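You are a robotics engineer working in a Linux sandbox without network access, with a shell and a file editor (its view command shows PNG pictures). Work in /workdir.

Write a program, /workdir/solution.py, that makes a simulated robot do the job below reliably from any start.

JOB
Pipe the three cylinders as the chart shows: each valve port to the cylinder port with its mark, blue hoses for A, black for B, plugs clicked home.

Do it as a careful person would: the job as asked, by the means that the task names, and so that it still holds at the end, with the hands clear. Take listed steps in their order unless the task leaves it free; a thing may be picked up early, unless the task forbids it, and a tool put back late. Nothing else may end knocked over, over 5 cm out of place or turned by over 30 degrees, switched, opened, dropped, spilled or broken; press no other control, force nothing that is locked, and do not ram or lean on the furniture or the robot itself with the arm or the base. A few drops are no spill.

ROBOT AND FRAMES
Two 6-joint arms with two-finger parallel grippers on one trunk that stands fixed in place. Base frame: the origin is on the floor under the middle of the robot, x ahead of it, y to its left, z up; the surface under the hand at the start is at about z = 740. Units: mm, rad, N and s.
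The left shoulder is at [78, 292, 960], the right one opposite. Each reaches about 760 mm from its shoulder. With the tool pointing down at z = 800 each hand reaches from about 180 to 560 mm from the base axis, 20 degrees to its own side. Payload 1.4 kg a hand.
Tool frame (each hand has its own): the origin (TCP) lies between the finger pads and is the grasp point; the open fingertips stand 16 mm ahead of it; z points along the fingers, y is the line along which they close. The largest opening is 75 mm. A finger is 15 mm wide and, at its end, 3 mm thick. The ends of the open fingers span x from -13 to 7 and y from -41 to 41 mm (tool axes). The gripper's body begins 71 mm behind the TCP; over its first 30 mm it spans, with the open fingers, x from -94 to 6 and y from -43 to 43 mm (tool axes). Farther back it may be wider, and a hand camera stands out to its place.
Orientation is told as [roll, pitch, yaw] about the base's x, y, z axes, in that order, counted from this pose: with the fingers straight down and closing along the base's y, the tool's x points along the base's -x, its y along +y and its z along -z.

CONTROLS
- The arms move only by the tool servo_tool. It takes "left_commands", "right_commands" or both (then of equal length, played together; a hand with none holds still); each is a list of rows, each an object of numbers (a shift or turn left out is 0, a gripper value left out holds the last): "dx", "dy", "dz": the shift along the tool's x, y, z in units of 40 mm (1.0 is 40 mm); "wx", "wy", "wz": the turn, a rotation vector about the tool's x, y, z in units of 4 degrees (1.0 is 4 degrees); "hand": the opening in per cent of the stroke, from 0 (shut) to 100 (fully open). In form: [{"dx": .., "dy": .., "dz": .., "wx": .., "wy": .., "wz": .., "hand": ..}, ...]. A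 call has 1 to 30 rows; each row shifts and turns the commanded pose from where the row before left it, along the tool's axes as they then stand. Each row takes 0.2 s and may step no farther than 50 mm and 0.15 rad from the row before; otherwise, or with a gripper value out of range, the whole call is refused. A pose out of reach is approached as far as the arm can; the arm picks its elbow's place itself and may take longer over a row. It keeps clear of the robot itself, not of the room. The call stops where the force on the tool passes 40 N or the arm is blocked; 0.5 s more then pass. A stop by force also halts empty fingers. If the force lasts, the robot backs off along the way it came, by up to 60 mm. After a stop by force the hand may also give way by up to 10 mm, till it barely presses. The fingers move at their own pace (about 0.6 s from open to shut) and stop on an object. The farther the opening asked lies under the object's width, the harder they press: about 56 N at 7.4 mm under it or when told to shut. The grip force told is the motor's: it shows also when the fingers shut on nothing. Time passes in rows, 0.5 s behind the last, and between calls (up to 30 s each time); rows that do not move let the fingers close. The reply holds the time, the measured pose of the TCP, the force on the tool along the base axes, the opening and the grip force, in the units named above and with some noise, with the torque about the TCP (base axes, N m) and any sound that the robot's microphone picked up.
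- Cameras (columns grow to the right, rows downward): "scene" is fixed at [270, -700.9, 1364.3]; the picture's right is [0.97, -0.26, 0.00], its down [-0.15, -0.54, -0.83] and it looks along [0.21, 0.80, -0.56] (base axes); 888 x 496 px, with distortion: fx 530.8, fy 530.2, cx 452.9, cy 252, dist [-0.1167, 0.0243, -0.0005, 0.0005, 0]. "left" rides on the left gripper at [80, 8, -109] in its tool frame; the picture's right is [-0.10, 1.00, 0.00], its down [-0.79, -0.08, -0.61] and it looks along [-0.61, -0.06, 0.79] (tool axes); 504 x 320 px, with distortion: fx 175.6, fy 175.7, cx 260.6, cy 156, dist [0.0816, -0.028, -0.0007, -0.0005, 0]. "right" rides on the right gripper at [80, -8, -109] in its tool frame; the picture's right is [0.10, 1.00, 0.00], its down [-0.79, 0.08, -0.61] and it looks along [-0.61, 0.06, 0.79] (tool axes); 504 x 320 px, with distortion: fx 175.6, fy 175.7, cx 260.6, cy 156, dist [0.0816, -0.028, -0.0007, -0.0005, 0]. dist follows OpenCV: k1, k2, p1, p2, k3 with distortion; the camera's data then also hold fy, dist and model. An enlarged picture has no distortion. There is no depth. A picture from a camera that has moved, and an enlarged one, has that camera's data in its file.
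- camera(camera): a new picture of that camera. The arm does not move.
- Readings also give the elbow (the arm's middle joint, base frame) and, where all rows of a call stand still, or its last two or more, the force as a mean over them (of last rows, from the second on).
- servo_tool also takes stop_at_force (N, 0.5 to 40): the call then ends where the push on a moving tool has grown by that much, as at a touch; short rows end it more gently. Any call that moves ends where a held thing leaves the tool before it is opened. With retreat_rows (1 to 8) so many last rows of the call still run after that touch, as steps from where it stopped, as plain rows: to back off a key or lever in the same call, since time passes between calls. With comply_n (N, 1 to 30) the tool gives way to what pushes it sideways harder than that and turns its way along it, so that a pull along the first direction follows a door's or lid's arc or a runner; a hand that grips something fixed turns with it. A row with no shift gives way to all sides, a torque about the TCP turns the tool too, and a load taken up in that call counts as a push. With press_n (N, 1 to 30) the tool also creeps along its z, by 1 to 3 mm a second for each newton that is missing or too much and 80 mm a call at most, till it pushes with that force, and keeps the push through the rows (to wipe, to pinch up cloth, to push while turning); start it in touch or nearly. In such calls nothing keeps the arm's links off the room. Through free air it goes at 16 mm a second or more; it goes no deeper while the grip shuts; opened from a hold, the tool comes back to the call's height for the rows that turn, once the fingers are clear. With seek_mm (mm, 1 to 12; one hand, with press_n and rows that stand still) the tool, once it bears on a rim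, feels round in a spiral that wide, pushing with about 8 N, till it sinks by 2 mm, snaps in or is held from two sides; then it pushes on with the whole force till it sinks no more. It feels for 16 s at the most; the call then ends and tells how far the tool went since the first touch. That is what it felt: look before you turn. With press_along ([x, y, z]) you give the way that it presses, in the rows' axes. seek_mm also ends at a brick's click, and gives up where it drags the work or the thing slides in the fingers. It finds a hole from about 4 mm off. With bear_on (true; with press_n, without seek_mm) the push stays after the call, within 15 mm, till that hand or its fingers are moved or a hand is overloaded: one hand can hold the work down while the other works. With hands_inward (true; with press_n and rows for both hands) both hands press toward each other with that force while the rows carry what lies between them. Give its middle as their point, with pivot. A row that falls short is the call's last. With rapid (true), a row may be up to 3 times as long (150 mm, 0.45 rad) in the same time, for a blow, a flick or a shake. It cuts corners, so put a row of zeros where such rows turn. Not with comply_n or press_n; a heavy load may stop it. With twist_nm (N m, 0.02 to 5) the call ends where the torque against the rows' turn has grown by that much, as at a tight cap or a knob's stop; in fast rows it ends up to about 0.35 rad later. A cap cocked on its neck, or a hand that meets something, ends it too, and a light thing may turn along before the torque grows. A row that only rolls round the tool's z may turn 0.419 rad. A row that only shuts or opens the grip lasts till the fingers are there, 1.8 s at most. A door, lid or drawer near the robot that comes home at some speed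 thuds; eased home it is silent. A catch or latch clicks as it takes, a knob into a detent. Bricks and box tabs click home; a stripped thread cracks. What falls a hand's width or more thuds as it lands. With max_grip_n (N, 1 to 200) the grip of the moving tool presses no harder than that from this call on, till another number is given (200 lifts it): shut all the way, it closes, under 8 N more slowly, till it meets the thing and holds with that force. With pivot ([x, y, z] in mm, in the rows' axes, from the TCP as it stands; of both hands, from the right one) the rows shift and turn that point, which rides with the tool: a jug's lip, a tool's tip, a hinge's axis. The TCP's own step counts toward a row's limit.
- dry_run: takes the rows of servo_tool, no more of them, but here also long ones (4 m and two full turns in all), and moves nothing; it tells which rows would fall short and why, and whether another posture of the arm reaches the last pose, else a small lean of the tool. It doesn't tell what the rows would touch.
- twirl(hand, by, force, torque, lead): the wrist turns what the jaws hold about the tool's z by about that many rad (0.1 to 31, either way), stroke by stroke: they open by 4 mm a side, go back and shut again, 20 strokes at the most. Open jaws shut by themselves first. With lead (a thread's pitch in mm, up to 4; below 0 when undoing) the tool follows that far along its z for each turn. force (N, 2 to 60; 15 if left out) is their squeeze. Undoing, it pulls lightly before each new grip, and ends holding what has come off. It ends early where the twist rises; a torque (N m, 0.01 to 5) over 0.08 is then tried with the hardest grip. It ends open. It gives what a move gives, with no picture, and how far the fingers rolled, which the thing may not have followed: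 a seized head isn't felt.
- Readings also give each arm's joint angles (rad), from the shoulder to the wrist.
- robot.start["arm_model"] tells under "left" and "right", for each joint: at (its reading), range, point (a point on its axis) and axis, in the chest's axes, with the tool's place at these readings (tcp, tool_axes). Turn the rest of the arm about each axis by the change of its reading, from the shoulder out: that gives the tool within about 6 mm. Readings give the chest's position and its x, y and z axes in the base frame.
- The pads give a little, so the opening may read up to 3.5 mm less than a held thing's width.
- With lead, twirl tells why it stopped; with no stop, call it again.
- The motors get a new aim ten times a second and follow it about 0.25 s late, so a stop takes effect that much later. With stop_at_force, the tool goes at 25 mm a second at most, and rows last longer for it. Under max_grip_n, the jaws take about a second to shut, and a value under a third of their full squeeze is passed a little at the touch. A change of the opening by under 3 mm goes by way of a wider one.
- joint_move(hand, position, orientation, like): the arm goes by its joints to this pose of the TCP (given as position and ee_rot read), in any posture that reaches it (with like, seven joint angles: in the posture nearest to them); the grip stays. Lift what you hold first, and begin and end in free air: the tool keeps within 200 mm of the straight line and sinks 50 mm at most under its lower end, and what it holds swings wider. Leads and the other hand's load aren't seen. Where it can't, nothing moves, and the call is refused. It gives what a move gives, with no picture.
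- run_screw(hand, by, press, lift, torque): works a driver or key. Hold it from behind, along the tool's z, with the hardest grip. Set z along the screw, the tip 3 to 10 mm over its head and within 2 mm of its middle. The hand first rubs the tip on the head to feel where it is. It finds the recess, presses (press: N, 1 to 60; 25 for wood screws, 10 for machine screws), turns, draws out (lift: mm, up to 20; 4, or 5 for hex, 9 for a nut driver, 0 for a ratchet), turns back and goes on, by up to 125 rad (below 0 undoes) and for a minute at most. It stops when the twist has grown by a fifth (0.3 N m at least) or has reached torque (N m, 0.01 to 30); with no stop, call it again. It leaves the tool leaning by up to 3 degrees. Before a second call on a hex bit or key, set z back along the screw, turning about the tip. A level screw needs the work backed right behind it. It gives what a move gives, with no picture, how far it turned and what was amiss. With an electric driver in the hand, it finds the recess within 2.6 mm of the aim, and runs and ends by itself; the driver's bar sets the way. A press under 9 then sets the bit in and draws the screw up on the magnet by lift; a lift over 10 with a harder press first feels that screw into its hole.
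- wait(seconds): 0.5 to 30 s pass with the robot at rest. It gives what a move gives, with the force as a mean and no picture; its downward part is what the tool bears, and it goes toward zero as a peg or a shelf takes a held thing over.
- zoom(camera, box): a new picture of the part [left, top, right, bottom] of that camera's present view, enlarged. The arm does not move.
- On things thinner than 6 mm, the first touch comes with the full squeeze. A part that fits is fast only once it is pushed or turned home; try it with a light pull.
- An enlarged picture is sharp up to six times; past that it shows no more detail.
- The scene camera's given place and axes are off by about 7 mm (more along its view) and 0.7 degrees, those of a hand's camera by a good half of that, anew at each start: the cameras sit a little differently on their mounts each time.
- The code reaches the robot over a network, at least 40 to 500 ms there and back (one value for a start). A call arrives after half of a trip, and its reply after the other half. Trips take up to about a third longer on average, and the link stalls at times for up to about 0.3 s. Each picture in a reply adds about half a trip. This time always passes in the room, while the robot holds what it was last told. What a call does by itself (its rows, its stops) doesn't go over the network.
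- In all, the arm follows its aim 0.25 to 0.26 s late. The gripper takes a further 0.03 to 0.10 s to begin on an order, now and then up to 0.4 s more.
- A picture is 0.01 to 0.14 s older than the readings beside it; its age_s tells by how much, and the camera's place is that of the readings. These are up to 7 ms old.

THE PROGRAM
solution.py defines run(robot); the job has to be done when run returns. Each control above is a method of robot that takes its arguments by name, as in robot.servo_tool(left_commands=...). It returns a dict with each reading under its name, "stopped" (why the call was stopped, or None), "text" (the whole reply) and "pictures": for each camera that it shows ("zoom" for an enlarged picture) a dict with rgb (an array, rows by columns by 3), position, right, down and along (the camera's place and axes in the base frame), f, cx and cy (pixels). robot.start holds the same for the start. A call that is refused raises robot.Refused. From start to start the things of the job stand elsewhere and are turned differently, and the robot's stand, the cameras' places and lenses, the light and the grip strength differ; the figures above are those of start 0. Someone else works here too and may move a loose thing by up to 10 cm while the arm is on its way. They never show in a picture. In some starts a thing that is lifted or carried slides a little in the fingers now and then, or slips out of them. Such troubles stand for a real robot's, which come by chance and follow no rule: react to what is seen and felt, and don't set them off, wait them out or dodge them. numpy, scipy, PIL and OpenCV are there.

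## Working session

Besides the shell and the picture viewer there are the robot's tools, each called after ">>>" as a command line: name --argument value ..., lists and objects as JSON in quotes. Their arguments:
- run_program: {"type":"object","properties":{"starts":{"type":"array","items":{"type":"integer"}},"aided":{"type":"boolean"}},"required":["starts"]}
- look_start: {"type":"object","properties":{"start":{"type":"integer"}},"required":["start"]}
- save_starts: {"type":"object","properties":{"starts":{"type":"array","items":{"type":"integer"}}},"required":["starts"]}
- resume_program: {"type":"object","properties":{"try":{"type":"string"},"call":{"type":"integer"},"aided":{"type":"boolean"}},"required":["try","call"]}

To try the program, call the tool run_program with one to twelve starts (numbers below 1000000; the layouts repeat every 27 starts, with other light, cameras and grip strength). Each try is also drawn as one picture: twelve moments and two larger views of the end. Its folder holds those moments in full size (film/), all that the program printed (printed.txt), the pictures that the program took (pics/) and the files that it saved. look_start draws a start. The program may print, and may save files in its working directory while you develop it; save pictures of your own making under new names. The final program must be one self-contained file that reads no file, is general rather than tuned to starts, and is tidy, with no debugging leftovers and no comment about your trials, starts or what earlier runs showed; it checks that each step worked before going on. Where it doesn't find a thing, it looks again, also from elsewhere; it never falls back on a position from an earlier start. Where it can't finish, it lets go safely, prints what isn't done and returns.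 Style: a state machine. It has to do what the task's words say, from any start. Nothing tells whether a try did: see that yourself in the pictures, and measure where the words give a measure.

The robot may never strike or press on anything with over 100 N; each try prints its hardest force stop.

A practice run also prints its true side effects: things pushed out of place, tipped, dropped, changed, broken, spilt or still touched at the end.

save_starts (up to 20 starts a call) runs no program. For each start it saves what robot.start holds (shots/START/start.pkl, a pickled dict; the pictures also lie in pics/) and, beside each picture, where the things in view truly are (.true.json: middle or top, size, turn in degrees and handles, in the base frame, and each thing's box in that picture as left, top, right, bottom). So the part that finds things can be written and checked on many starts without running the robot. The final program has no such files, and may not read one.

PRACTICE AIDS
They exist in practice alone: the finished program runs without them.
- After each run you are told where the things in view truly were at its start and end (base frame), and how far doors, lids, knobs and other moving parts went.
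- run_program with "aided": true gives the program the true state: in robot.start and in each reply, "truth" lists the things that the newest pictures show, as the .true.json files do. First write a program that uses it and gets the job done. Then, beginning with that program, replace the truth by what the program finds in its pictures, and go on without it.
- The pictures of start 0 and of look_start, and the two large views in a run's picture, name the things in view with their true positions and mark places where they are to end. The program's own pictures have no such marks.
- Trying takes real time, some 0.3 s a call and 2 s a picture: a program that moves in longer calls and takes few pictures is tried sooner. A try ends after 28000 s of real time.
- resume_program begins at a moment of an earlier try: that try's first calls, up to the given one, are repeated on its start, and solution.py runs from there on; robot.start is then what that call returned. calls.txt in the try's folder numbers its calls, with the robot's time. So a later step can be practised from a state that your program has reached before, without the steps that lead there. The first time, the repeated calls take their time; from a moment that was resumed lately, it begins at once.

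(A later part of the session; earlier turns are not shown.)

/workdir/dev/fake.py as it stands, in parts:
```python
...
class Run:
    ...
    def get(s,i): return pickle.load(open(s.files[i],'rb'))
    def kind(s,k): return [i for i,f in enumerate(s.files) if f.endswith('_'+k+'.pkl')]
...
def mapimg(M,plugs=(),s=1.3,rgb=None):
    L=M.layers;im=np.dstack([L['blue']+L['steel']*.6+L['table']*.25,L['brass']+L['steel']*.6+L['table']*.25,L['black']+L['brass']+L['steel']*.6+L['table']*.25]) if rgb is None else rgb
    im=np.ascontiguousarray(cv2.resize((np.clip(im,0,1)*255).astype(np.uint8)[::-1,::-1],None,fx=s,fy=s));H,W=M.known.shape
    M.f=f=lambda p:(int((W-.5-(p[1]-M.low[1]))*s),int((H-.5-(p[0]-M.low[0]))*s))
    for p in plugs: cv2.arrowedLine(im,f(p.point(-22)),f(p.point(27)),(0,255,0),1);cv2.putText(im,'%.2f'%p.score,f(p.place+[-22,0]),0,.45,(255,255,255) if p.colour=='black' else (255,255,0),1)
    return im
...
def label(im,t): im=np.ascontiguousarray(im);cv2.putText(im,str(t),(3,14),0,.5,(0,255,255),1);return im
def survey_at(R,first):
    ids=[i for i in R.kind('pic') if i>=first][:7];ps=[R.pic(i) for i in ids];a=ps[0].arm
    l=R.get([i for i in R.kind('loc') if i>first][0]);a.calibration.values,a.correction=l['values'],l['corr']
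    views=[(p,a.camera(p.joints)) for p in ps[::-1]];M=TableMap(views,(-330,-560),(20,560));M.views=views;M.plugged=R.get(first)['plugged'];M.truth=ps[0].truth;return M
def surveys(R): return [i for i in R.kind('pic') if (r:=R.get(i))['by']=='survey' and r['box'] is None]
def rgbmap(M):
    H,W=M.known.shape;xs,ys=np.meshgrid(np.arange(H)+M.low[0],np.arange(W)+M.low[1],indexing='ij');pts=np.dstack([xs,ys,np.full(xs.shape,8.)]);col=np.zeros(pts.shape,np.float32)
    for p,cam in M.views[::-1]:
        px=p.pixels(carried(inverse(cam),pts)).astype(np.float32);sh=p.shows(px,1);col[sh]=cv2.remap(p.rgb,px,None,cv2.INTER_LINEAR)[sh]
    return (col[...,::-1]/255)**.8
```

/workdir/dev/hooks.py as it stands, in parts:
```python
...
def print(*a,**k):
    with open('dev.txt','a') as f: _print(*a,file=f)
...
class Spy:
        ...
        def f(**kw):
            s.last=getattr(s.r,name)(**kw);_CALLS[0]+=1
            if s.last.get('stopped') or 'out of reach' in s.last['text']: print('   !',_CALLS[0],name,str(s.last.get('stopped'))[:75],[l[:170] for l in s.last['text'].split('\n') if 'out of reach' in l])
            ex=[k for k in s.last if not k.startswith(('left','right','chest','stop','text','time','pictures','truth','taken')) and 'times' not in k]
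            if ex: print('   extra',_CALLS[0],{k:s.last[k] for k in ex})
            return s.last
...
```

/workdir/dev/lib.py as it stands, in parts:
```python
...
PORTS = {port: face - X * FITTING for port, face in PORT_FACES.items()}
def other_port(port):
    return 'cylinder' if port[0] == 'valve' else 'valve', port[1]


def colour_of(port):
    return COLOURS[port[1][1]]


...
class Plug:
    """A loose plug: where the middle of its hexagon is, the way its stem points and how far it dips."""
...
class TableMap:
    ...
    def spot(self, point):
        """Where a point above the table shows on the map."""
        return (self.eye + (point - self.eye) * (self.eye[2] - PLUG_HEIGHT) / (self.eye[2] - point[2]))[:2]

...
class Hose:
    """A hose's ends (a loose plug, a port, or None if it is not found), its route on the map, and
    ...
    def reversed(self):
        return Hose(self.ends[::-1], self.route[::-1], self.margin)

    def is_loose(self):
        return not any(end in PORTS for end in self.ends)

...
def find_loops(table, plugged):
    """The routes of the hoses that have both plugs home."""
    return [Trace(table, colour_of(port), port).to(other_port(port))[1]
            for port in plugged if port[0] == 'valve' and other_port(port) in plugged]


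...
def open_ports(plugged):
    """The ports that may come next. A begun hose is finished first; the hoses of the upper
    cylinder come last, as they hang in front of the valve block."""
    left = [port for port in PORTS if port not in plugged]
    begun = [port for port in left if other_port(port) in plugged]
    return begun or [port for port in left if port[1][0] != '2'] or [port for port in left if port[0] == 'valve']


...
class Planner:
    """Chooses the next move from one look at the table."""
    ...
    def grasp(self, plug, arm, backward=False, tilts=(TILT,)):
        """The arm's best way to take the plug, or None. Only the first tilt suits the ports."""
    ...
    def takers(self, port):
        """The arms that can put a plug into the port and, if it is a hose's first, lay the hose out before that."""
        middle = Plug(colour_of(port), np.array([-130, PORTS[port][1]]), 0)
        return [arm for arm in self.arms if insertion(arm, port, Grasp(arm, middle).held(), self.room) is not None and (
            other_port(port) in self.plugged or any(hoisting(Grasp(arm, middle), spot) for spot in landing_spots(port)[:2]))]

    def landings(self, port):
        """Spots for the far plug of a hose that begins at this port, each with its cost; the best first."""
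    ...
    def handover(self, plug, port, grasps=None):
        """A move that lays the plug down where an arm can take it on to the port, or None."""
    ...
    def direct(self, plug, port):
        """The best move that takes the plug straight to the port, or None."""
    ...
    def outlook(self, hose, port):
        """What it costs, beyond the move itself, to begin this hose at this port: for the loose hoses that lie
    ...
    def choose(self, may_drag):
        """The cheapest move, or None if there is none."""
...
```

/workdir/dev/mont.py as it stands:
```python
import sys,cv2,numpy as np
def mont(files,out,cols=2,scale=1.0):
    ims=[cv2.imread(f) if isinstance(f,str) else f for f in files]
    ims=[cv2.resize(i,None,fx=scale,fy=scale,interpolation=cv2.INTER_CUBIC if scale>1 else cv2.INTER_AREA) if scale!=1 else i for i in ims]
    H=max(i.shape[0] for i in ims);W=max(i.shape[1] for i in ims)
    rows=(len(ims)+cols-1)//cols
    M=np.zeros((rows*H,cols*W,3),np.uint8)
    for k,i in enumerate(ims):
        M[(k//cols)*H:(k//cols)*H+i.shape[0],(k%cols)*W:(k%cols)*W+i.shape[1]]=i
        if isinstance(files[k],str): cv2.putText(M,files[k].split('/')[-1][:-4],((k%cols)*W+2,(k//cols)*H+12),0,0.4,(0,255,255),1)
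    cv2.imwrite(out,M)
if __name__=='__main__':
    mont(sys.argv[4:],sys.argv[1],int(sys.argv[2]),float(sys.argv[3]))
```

View /workdir/v/a.png

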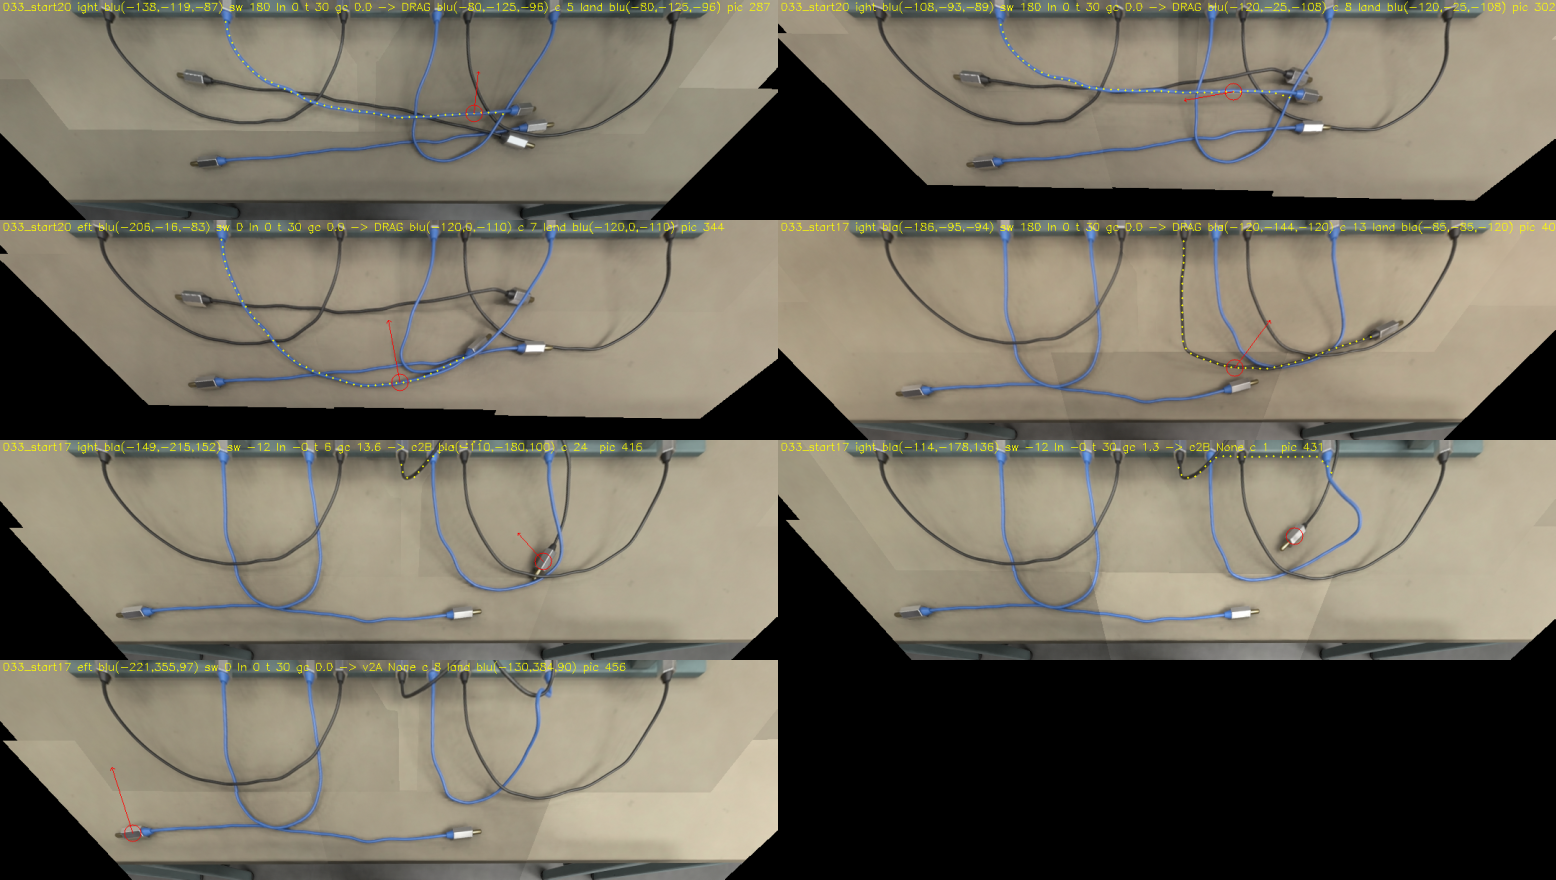

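```bash
cd /workdir/dev; cat > pw.py <<'EOF'
from fake import *
import time,lib
# pw.py run:picno ... all wishes of the planner at a logged plan
def F(e): return '?' if e is None else '%s(%.0f,%.0f,%.0f)'%(e.colour[:3],*e.place,np.degrees(e.heading)) if isinstance(e,Plug) else e[0][0]+e[1]
def load(arg):
    n,k=arg.split(':');R=Run(n);pi=[i for i in R.kind('plan') if i<int(k)][-1];first=[s for s in surveys(R) if s<=pi][-1]
    for i in R.kind('pic'):
        if i<first and (r:=R.get(i))['box'] is None: R.arms[r['side']].calibration.values=r['values']
    M=survey_at(R,first);E=lambda e:Plug(*e) if e is not None and len(e)>2 else e
    H=[Hose(tuple(map(E,e)),r,m) for e,r,m in R.get(pi)['hoses']];P=[e for h in H for e in h.ends if isinstance(e,Plug)]
    return M,P,H,Planner(list(R.arms.values()),M.plugged,M,P,H,find_loops(M,M.plugged),[])
def G(m): return '-' if m is None else '%s sw%.0f t%.0f gc%.0f %s c%.0f'%(m.grasp.arm.side[0],np.degrees(m.grasp.swing),np.degrees(m.grasp.tilt),m.grasp.cost,F(m.spot or m.landing) if (m.spot or m.landing) else '',m.cost)
if __name__=='__main__':
  ims=[]
  for arg in sys.argv[1:]:
    v=arg.endswith('v');arg=arg.rstrip('v');M,P,H,PL=load(arg);print(arg)
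    if v:
      for h in H+[h.reversed() for h in H]:
        if h.is_loose() and h.ends[0] is not None:
            for port in open_ports(M.plugged):
                if colour_of(port)==h.ends[0].colour and other_port(port) not in M.plugged and PL.takers(port):
                    print('  ',F(h.ends[0]),F(port),'out %.0f land %.0f'%(PL.outlook(h,port),PL.landings(port)[0][0]),'| D',G(PL.direct(h.ends[0],port)),'| H',G(PL.handover(h.ends[0],port)))
    t=time.time();m=PL.choose(True);print('  ->',m and F(m.grasp.plug),m and m.port and F(m.port),G(m),'%.0fs'%(time.time()-t))
    im=mapimg(M,P,1.0,rgbmap(M))
    if m:
        pts=[m.grasp.plug.place]+([m.landing.place] if m.landing is not None else [])+[m.spot.place if m.spot else PORTS[m.port][:2]]
        for a,b in zip(pts,pts[1:]): cv2.arrowedLine(im,M.f(a),M.f(b),(0,0,255),1,tipLength=.05)
    ims.append(cv2.resize(label(im[:305,20:-20],arg),None,fx=.72,fy=.72,interpolation=cv2.INTER_AREA))
  mont(ims,'/workdir/v/a.png',2)
EOF
grep -hE '^PLAN.*-> c.. None.*land' ../runs/033*/dev.txt | cut -c1-140; grep -E '^PLAN.*-> c.. None.*land' ../runs/033*/dev.txt | sed -E 's/.*start([0-9]+).*pic ([0-9]+)/\1:\2/' | tr '\n' ' '; python3 pw.py 033_start24:296v 033_start20:216v 033_start19:$(grep -E '^PLAN.*-> c1A None.*land' ../runs/033_start19/dev.txt | awk '{print $NF}')v 033_start23:$(grep -E '^PLAN.*-> c1A None.*land' ../runs/033_start23/dev.txt | awk '{print $NF}')v
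```

```text
PLAN 4s right bla(-115,68,50|0.91) sw 0 ln 0 t 30 gc 16.3 -> c3B None c 41 land bla(-105,21,90|0.00) pic 168
PLAN 2s right blu(-207,-342,-94|0.88) sw 0 ln 0 t 30 gc 0.0 -> c1A None c 30 land blu(-105,-165,-90|0.00) pic 202
PLAN 1s left blu(-185,-305,-69|0.92) sw 0 ln 0 t 30 gc 4.1 -> c1A None c 31 land blu(-105,-165,-90|0.00) pic 244
PLAN 2s left bla(-94,437,58|0.84) sw 0 ln 0 t 30 gc 0.0 -> c1B None c 24 land bla(-105,-21,-90|0.00) pic 229
PLAN 5s right bla(-80,225,90|0.85) sw 0 ln -22 t 30 gc 10.6 -> c3B None c 47 land bla(-105,21,90|0.00) pic 194
PLAN 3s right blu(-187,-283,-88|0.90) sw 0 ln 0 t 30 gc 0.0 -> c1A None c 40 land blu(-105,-165,-90|0.00) pic 325
PLAN 4s right blu(-189,-287,-89|0.90) sw 0 ln 0 t 30 gc 0.0 -> c1A None c 66 land blu(-90,-130,-90|0.00) pic 296
18:168 19:202 20:244 21:229 23:194 23:325 24:296 033_start24:296
   blu(-200,173,91) v1A out 58 land 1 | D - | H r sw0 t30 gc2 blu(-185,270,70) c12
   blu(-200,173,91) c1A out 66 land 10 | D r sw0 t30 gc2 blu(-90,-130,-90) c10 | H r sw0 t30 gc2 blu(-185,240,70) c12
   blu(-123,-318,-89) v1A out 56 land 1 | D - | H r sw168 t30 gc33 blu(-110,30,-100) c43
   blu(-123,-318,-89) c1A out 65 land 10 | D r sw0 t30 gc32 blu(-90,-130,-90) c32 | H r sw0 t30 gc32 blu(-185,-360,-70) c42
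   blu(-189,-287,-89) v1A out 58 land 1 | D - | H r sw168 t30 gc1 blu(-110,30,-100) c11
   blu(-189,-287,-89) c1A out 66 land 10 | D r sw0 t30 gc0 blu(-90,-130,-90) c0 | H r sw0 t30 gc0 blu(-185,-360,-70) c10
   blu(-156,141,98) v1A out 56 land 1 | D - | H r sw0 t30 gc35 blu(-185,270,70) c45
   blu(-156,141,98) c1A out 65 land 10 | D r sw0 t30 gc35 blu(-90,-130,-90) c43 | H r sw0 t30 gc35 blu(-185,240,100) c45
  -> blu(-189,-287,-89) c1A r sw0 t30 gc0 blu(-90,-130,-90) c66 0s
033_start20:216
   blu(-218,128,94) v1A out 20 land 1 | D - | H l sw-12 t6 gc3 blu(-185,300,100) c13
   blu(-218,128,94) c1A out 25 land 6 | D - | H l sw-12 t6 gc3 blu(-185,300,100) c13
   blu(-206,250,96) v1A out 41 land 1 | D l sw-12 t30 gc1 blu(-125,425,90) c1 | H l sw-12 t30 gc1 blu(-185,300,100) c11
   blu(-206,250,96) c1A out 47 land 6 | D l sw-12 t30 gc1 blu(-105,-165,-90) c9 | H l sw-12 t30 gc1 blu(-185,300,100) c11
   blu(-183,-330,-85) v1A out 20 land 1 | D l sw-12 t30 gc10 blu(-125,425,90) c18 | H r sw0 t30 gc0 blu(-110,-270,-70) c10
   blu(-183,-330,-85) c1A out 25 land 6 | D l sw-12 t30 gc10 blu(-105,-165,-90) c10 | H r sw0 t30 gc0 blu(-110,-270,-70) c10
   blu(-155,-206,-83) v1A out 41 land 1 | D l sw0 t30 gc36 blu(-125,425,90) c44 | H r sw12 t30 gc35 blu(-110,-270,-70) c45
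   blu(-155,-206,-83) c1A out 47 land 6 | D l sw0 t30 gc36 blu(-105,-165,-90) c36 | H r sw12 t30 gc35 blu(-110,-270,-70) c45
  -> blu(-183,-330,-85) v1A r sw0 t30 gc0 blu(-110,-270,-70) c30 0s
033_start19:202
   blu(-207,231,82) v1A out 29 land 1 | D l sw-12 t30 gc1 blu(-130,460,90) c1 | H l sw-12 t30 gc1 blu(-110,180,70) c11
   blu(-207,231,82) c1A out 37 land 9 | D r sw0 t30 gc2 blu(-105,-165,-90) c10 | H l sw-12 t30 gc1 blu(-110,210,70) c11
   blu(-207,-342,-94) v1A out 22 land 1 | D - | H r sw180 t6 gc2 blu(-110,0,-100) c12
   blu(-207,-342,-94) c1A out 30 land 9 | D r sw0 t30 gc0 blu(-105,-165,-90) c0 | H r sw0 t30 gc0 blu(-160,-360,-100) c10
   blu(-169,-214,-102) v1A out 29 land 1 | D - | H r sw180 t30 gc26 blu(-110,0,-100) c36
   blu(-169,-214,-102) c1A out 37 land 9 | D r sw0 t30 gc26 blu(-105,-165,-90) c26 | H r sw0 t30 gc26 blu(-110,-270,-100) c36
   blu(-211,114,100) v1A out 22 land 1 | D - | H r sw0 t30 gc27 blu(-135,60,35) c37
   blu(-211,114,100) c1A out 30 land 9 | D r sw0 t30 gc27 blu(-105,-165,-90) c35 | H r sw0 t30 gc27 blu(-135,60,100) c37
  -> blu(-207,-342,-94) c1A r sw0 t30 gc0 blu(-105,-165,-90) c30 0s
033_start23:325
   blu(-205,175,92) v1A out 33 land 1 | D - | H l sw-12 t6 gc3 blu(-160,360,70) c13
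   blu(-205,175,92) c1A out 40 land 8 | D r sw0 t30 gc3 blu(-105,-165,-90) c11 | H l sw-12 t6 gc3 blu(-160,360,70) c13
   blu(-121,182,86) v1A out 40 land 1 | D l sw-12 t30 gc3 blu(-125,425,90) c3 | H l sw-12 t30 gc3 blu(-160,360,70) c13
   blu(-121,182,86) c1A out 47 land 8 | D l sw-12 t30 gc3 blu(-105,-165,-90) c11 | H l sw-12 t30 gc3 blu(-160,360,70) c13
   blu(-187,-283,-88) v1A out 33 land 1 | D l sw-12 t30 gc13 blu(-125,425,90) c21 | H r sw0 t30 gc0 blu(-110,-180,-70) c10
   blu(-187,-283,-88) c1A out 40 land 8 | D r sw0 t30 gc0 blu(-105,-165,-90) c0 | H r sw0 t30 gc0 blu(-185,-360,-70) c10
   blu(-117,-276,-81) v1A out 40 land 1 | D - | H r sw0 t30 gc1 blu(-110,-180,-70) c11
   blu(-117,-276,-81) c1A out 47 land 8 | D r sw0 t30 gc1 blu(-105,-165,-90) c1 | H r sw0 t30 gc1 blu(-160,-360,-70) c11
  -> blu(-187,-283,-88) c1A r sw0 t30 gc0 blu(-105,-165,-90) c40 0s
```

View /workdir/v/a.png

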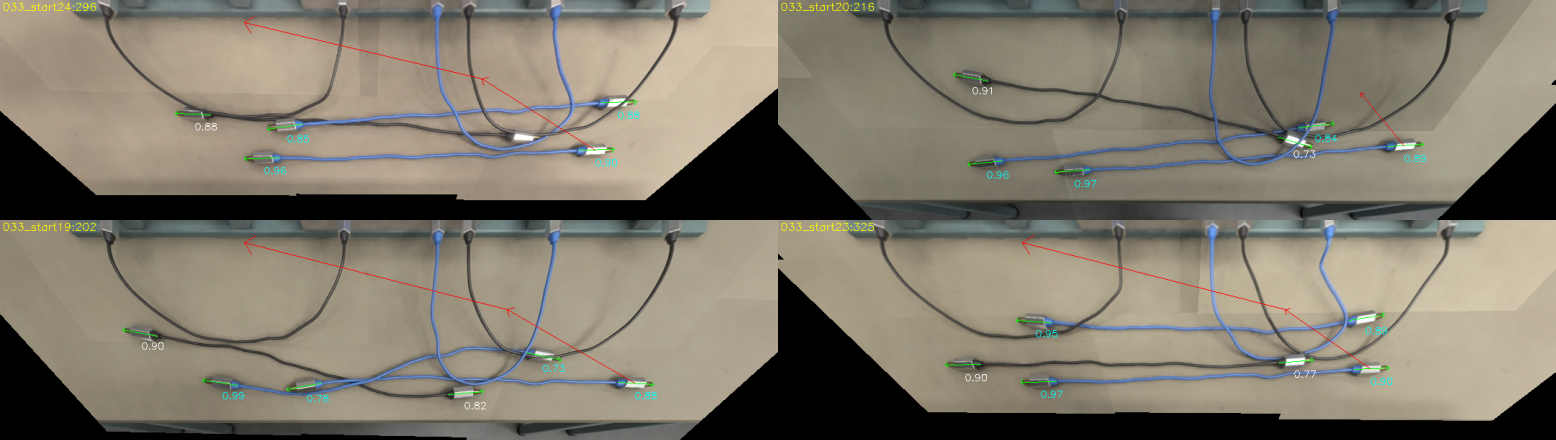

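```bash
cd /workdir/dev; grep -B2 -hE '^\w+: .*held back' ../runs/033*/dev.txt | cut -c1-200 | grep -v '^--'; echo; awk '/HOME c3A/{f=1} f' ../runs/033_start18/dev.txt | grep -vE 'fit count|links|loc ' | sed -n 3,52p | cut -c1-130
```

```text
   steer 1 [-0.6 -0.1 -1. ]
   ! 417 servo_tool stopped in row 2 (right hand): the held thing left the tool; the commanded  []
pick: the right arm was held back on its way
   extra 691 {'heard': 'thud'}
   ! 692 servo_tool stopped in row 1 (right hand): the held thing left the tool; the commanded  []
hoist: the right arm was held back on its way
   steer 3 [-1.1  0.1 -0.1]
   ! 110 servo_tool stopped in row 1 (right hand): the held thing left the tool; the commanded  []
pick: the right arm was held back on its way
   fit pick 417 0.48 [-3.7  2.1 -0.4  0.9  0.5  0.5] blu(-35,346,27|0.81)
   steer 2 [-1.   0.1 -0.3]
pick: the left arm was held back on its way
recover call 644 pic 419
lay_down: the left arm was held back on its way
   fit pick 479 0.65 [-1.7 -3.  -2.5 12.   0.6 10.3] bla(-177,-288,-31|0.84)
   ! 768 servo_tool None ["right hand out of reach, approached as far as the arm can: row 4 (row 4: the arm would meet the robot's body; short by 17.0 mm and 0.0 rad)"]
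pick: the right arm was held back on its way

   out c3A -1.3
   count 10 unseen 0 0
PLAN 4s right bla(-117,-120,-95|0.84) sw 24 ln 0 t 30 gc 2.5 -> v3B None c 39 land bla(-105,-460,-90|0.00) pic 108
pick call 153 pic 110
   fit pick 110 0.61 [ 1.4  2.3 -4.4 -1.6 -2.7 -1.1] bla(-117,-120,-95|0.84)
   steer 2 [-0.3 -0.9  0.1]
   gap 16.0
align call 174 pic 112
   steer 2 [-0.3 -0.6  0.4]
   fit align 112 0.63 [-11.6   0.6  -2.9  -6.1   1.5  -0.3] 
   tip [-30.   -0.2  -3.2] True
enter call 182 pic 117
   steer 1 [-0.2  0.6 -0.4]
   push 5 [ 7.9 -1.4 -0.1] [-12.2, -3.0, 1.4] 15.9
   fit enter 117 0.67 [-0.5 -0.   0.2 -6.   0.1 -0. ] 
   tip [ 6.4 -0.2  0.2] True
   push 24 [17.4 -4.9  2.8] [-35.0, -4.9, 1.6] 16.0
   push 2 [11.8 -1.5 -0.3] [-9.2, -1.2, 2.2] 16.0
   ! 191 servo_tool stopped in row 13 (right hand): the arm was blocked (hand on something outs []
   push 28 [13.3 -1.1  1.5] [0.2, 1.9, 0.5] 16.0
   push 2 [11.5 -1.5  0.1] [-10.2, -2.0, -0.5] 16.0
enter call 194 pic 122
   steer 5 [ 1.3 -2.1  0.7]
   push 5 [ 9.7 -1.4  0.5] [-12.3, -3.4, 1.0] 15.9
   fit enter 122 0.67 [ 0.3 -0.  -0.  -6.7  0.8  0.2] 
   tip [ 8.7 -0.2  0.3] True
   ! 205 servo_tool stopped in row 10 (right hand): the arm was blocked (hand on something outs []
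   push 24 [13.2 -1.1  1. ] [-0.4, 0.2, 0.6] 15.9
   push 2 [12.3 -1.6 -0.1] [-8.2, 0.1, 1.9] 15.9
   ! 207 servo_tool stopped in row 13 (right hand): the arm was blocked (hand on something outs []
   push 28 [13.3 -1.2  1. ] [1.0, 1.7, 1.1] 15.9
   push 2 [12.3 -1.6 -0.2] [-8.0, -0.2, 2.1] 15.9
enter call 210 pic 127
   steer 1 [-0.1  0.1 -0.7]
   push 5 [10.  -1.6  0.5] [-13.0, -3.3, 0.8] 15.7
   fit enter 127 0.67 [ 0.2  0.  -0.  -7.2  0.7  0.1] 
   tip [ 9.  -0.3  0.3] True
   ! 217 servo_tool stopped in row 10 (right hand): the arm was blocked (hand on something outs []
   push 24 [13.3 -1.   0.8] [-0.5, 1.2, 0.2] 15.9
   push 2 [12.4 -1.5 -0.1] [-9.6, -1.9, 0.8] 15.9
   ! 219 servo_tool stopped in row 13 (right hand): the arm was blocked (hand on something outs []
   push 28 [14.8 -1.3  1.7] [0.1, 3.7, 1.2] 15.9
   push 2 [12.8 -1.7 -0.1] [-10.1, -1.8, -0.2] 15.9
back_out: the plug does not go into valve 3B
recover call 222 pic 132
   count 10 unseen 0 0
PLAN 5s left bla(-33,245,90|0.81) sw 180 ln 12 t 30 gc 4.6 -> c3B bla(-110,60,70|0.00) c 35  pic 143
pick call 246 pic 145
   fit pick 145 0.50 [-2.6 -4.1 -0.2  0.7 -1.6  1.3] bla(-33,245,90|0.81)
   steer 1 [0.3 1.1 0.2]
```

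```bash
cd /workdir/dev; ls; wc -l src/*; cat build.py; cat ed.py; cat st.py
```

```text
ba.py
ba2.py
ba3.py
base0.py
base1.py
build.py
dv.py
ed.py
exp1.py
exp2.py
exp3.py
fake.py
fm.py
fv.py
gs.py
held_data.py
hooks.py
hv.py
ins.py
kf.py
kf2.py
kf3.py
kin.py
ld.py
lg
lib.py
lim.py
lv.py
mont.py
mv.py
one.py
pl.py
pre_ins.py
probe.py
pw.py
r1.py
r2.py
rv.py
sc.py
scene.py
src
src_bak1
src_bak2
src_bak3
src_bak4
src_bak5
src_bak6
st.py
sv.py
t1.py
t10.py
t11.py
t12.py
t13.py
t14.py
t15.py
t16.py
t17.py
t18.py
t19.py
t2.py
t20.py
t21.py
t22.py
t23.py
t24.py
t25.py
t26.py
t27.py
t28.py
t29.py
t3.py
t30.py
t31.py
t32.py
t33.py
t34.py
t35.py
t36.py
t37.py
t38.py
t39.py
t4.py
t40.py
t41.py
t42.py
t43.py
t44.py
t45.py
t46.py
t47.py
t48.py
t49.py
t5.py
t6.py
t7.py
t8.py
t9.py
    96 src/a_geom.py
   235 src/b_arm.py
   205 src/c_see.py
   155 src/d_rig.py
   306 src/e_table.py
   122 src/e_zplug.py
   355 src/f_plan.py
   437 src/g_job.py
  1911 total
import sys,glob
src=''.join(open(f).read() for f in sorted(glob.glob('/workdir/dev/src/*.py')))
open('/workdir/dev/lib.py','w').write(src)
if len(sys.argv)>1:
    extra=''.join(open('/workdir/dev/'+f+'.py').read() for f in sys.argv[1:] if f!='final')
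    open('/workdir/solution.py','w').write(src+extra)
def sub(f,a,b,n=1):
    s=open('/workdir/dev/src/'+f).read();assert a in s,(f,a);open('/workdir/dev/src/'+f,'w').write(s.replace(a,b,n))
def cut(f,a,b,new):
    s=open('/workdir/dev/src/'+f).read();i=s.index(a);j=s.index(b,i) if b else len(s);open('/workdir/dev/src/'+f,'w').write(s[:i]+new+s[j:])
import sys,glob,re,collections
# one line per start: sequence of outcomes
for d in sorted(glob.glob('/workdir/runs/%s*'%sys.argv[1])):
    out=[]
    for l in open(d+'/dev.txt'):
        if l.startswith('HOME'): w=l.split();out.append(w[1]+('' if w[3]=='0' else '('+w[3]+')'))
        elif l.startswith('PLAN none'): out.append('-')
        elif l.startswith('PLAN') and ' None c' not in l: out.append('D' if 'DRAG' in l else 'H')
        elif re.match(r'\w+: ',l) and not l.startswith('Not'): out.append('['+l.strip().replace('the ','')[:44]+']')
        elif 'Traceback' in l: out.append('CRASH')
        elif l.startswith('END'): out.append(l.strip()[4:])
    s=[];
    for o in out:
        if s and s[-1][0]==o: s[-1][1]+=1
        else: s.append([o,1])
    t=' '.join(o+('x%d'%n if n>1 else '') for o,n in s);t=re.sub(r'(.{12,}?)\1{1,}',r'{\1}*',t)
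    print(d.split('/')[-1],t)
```

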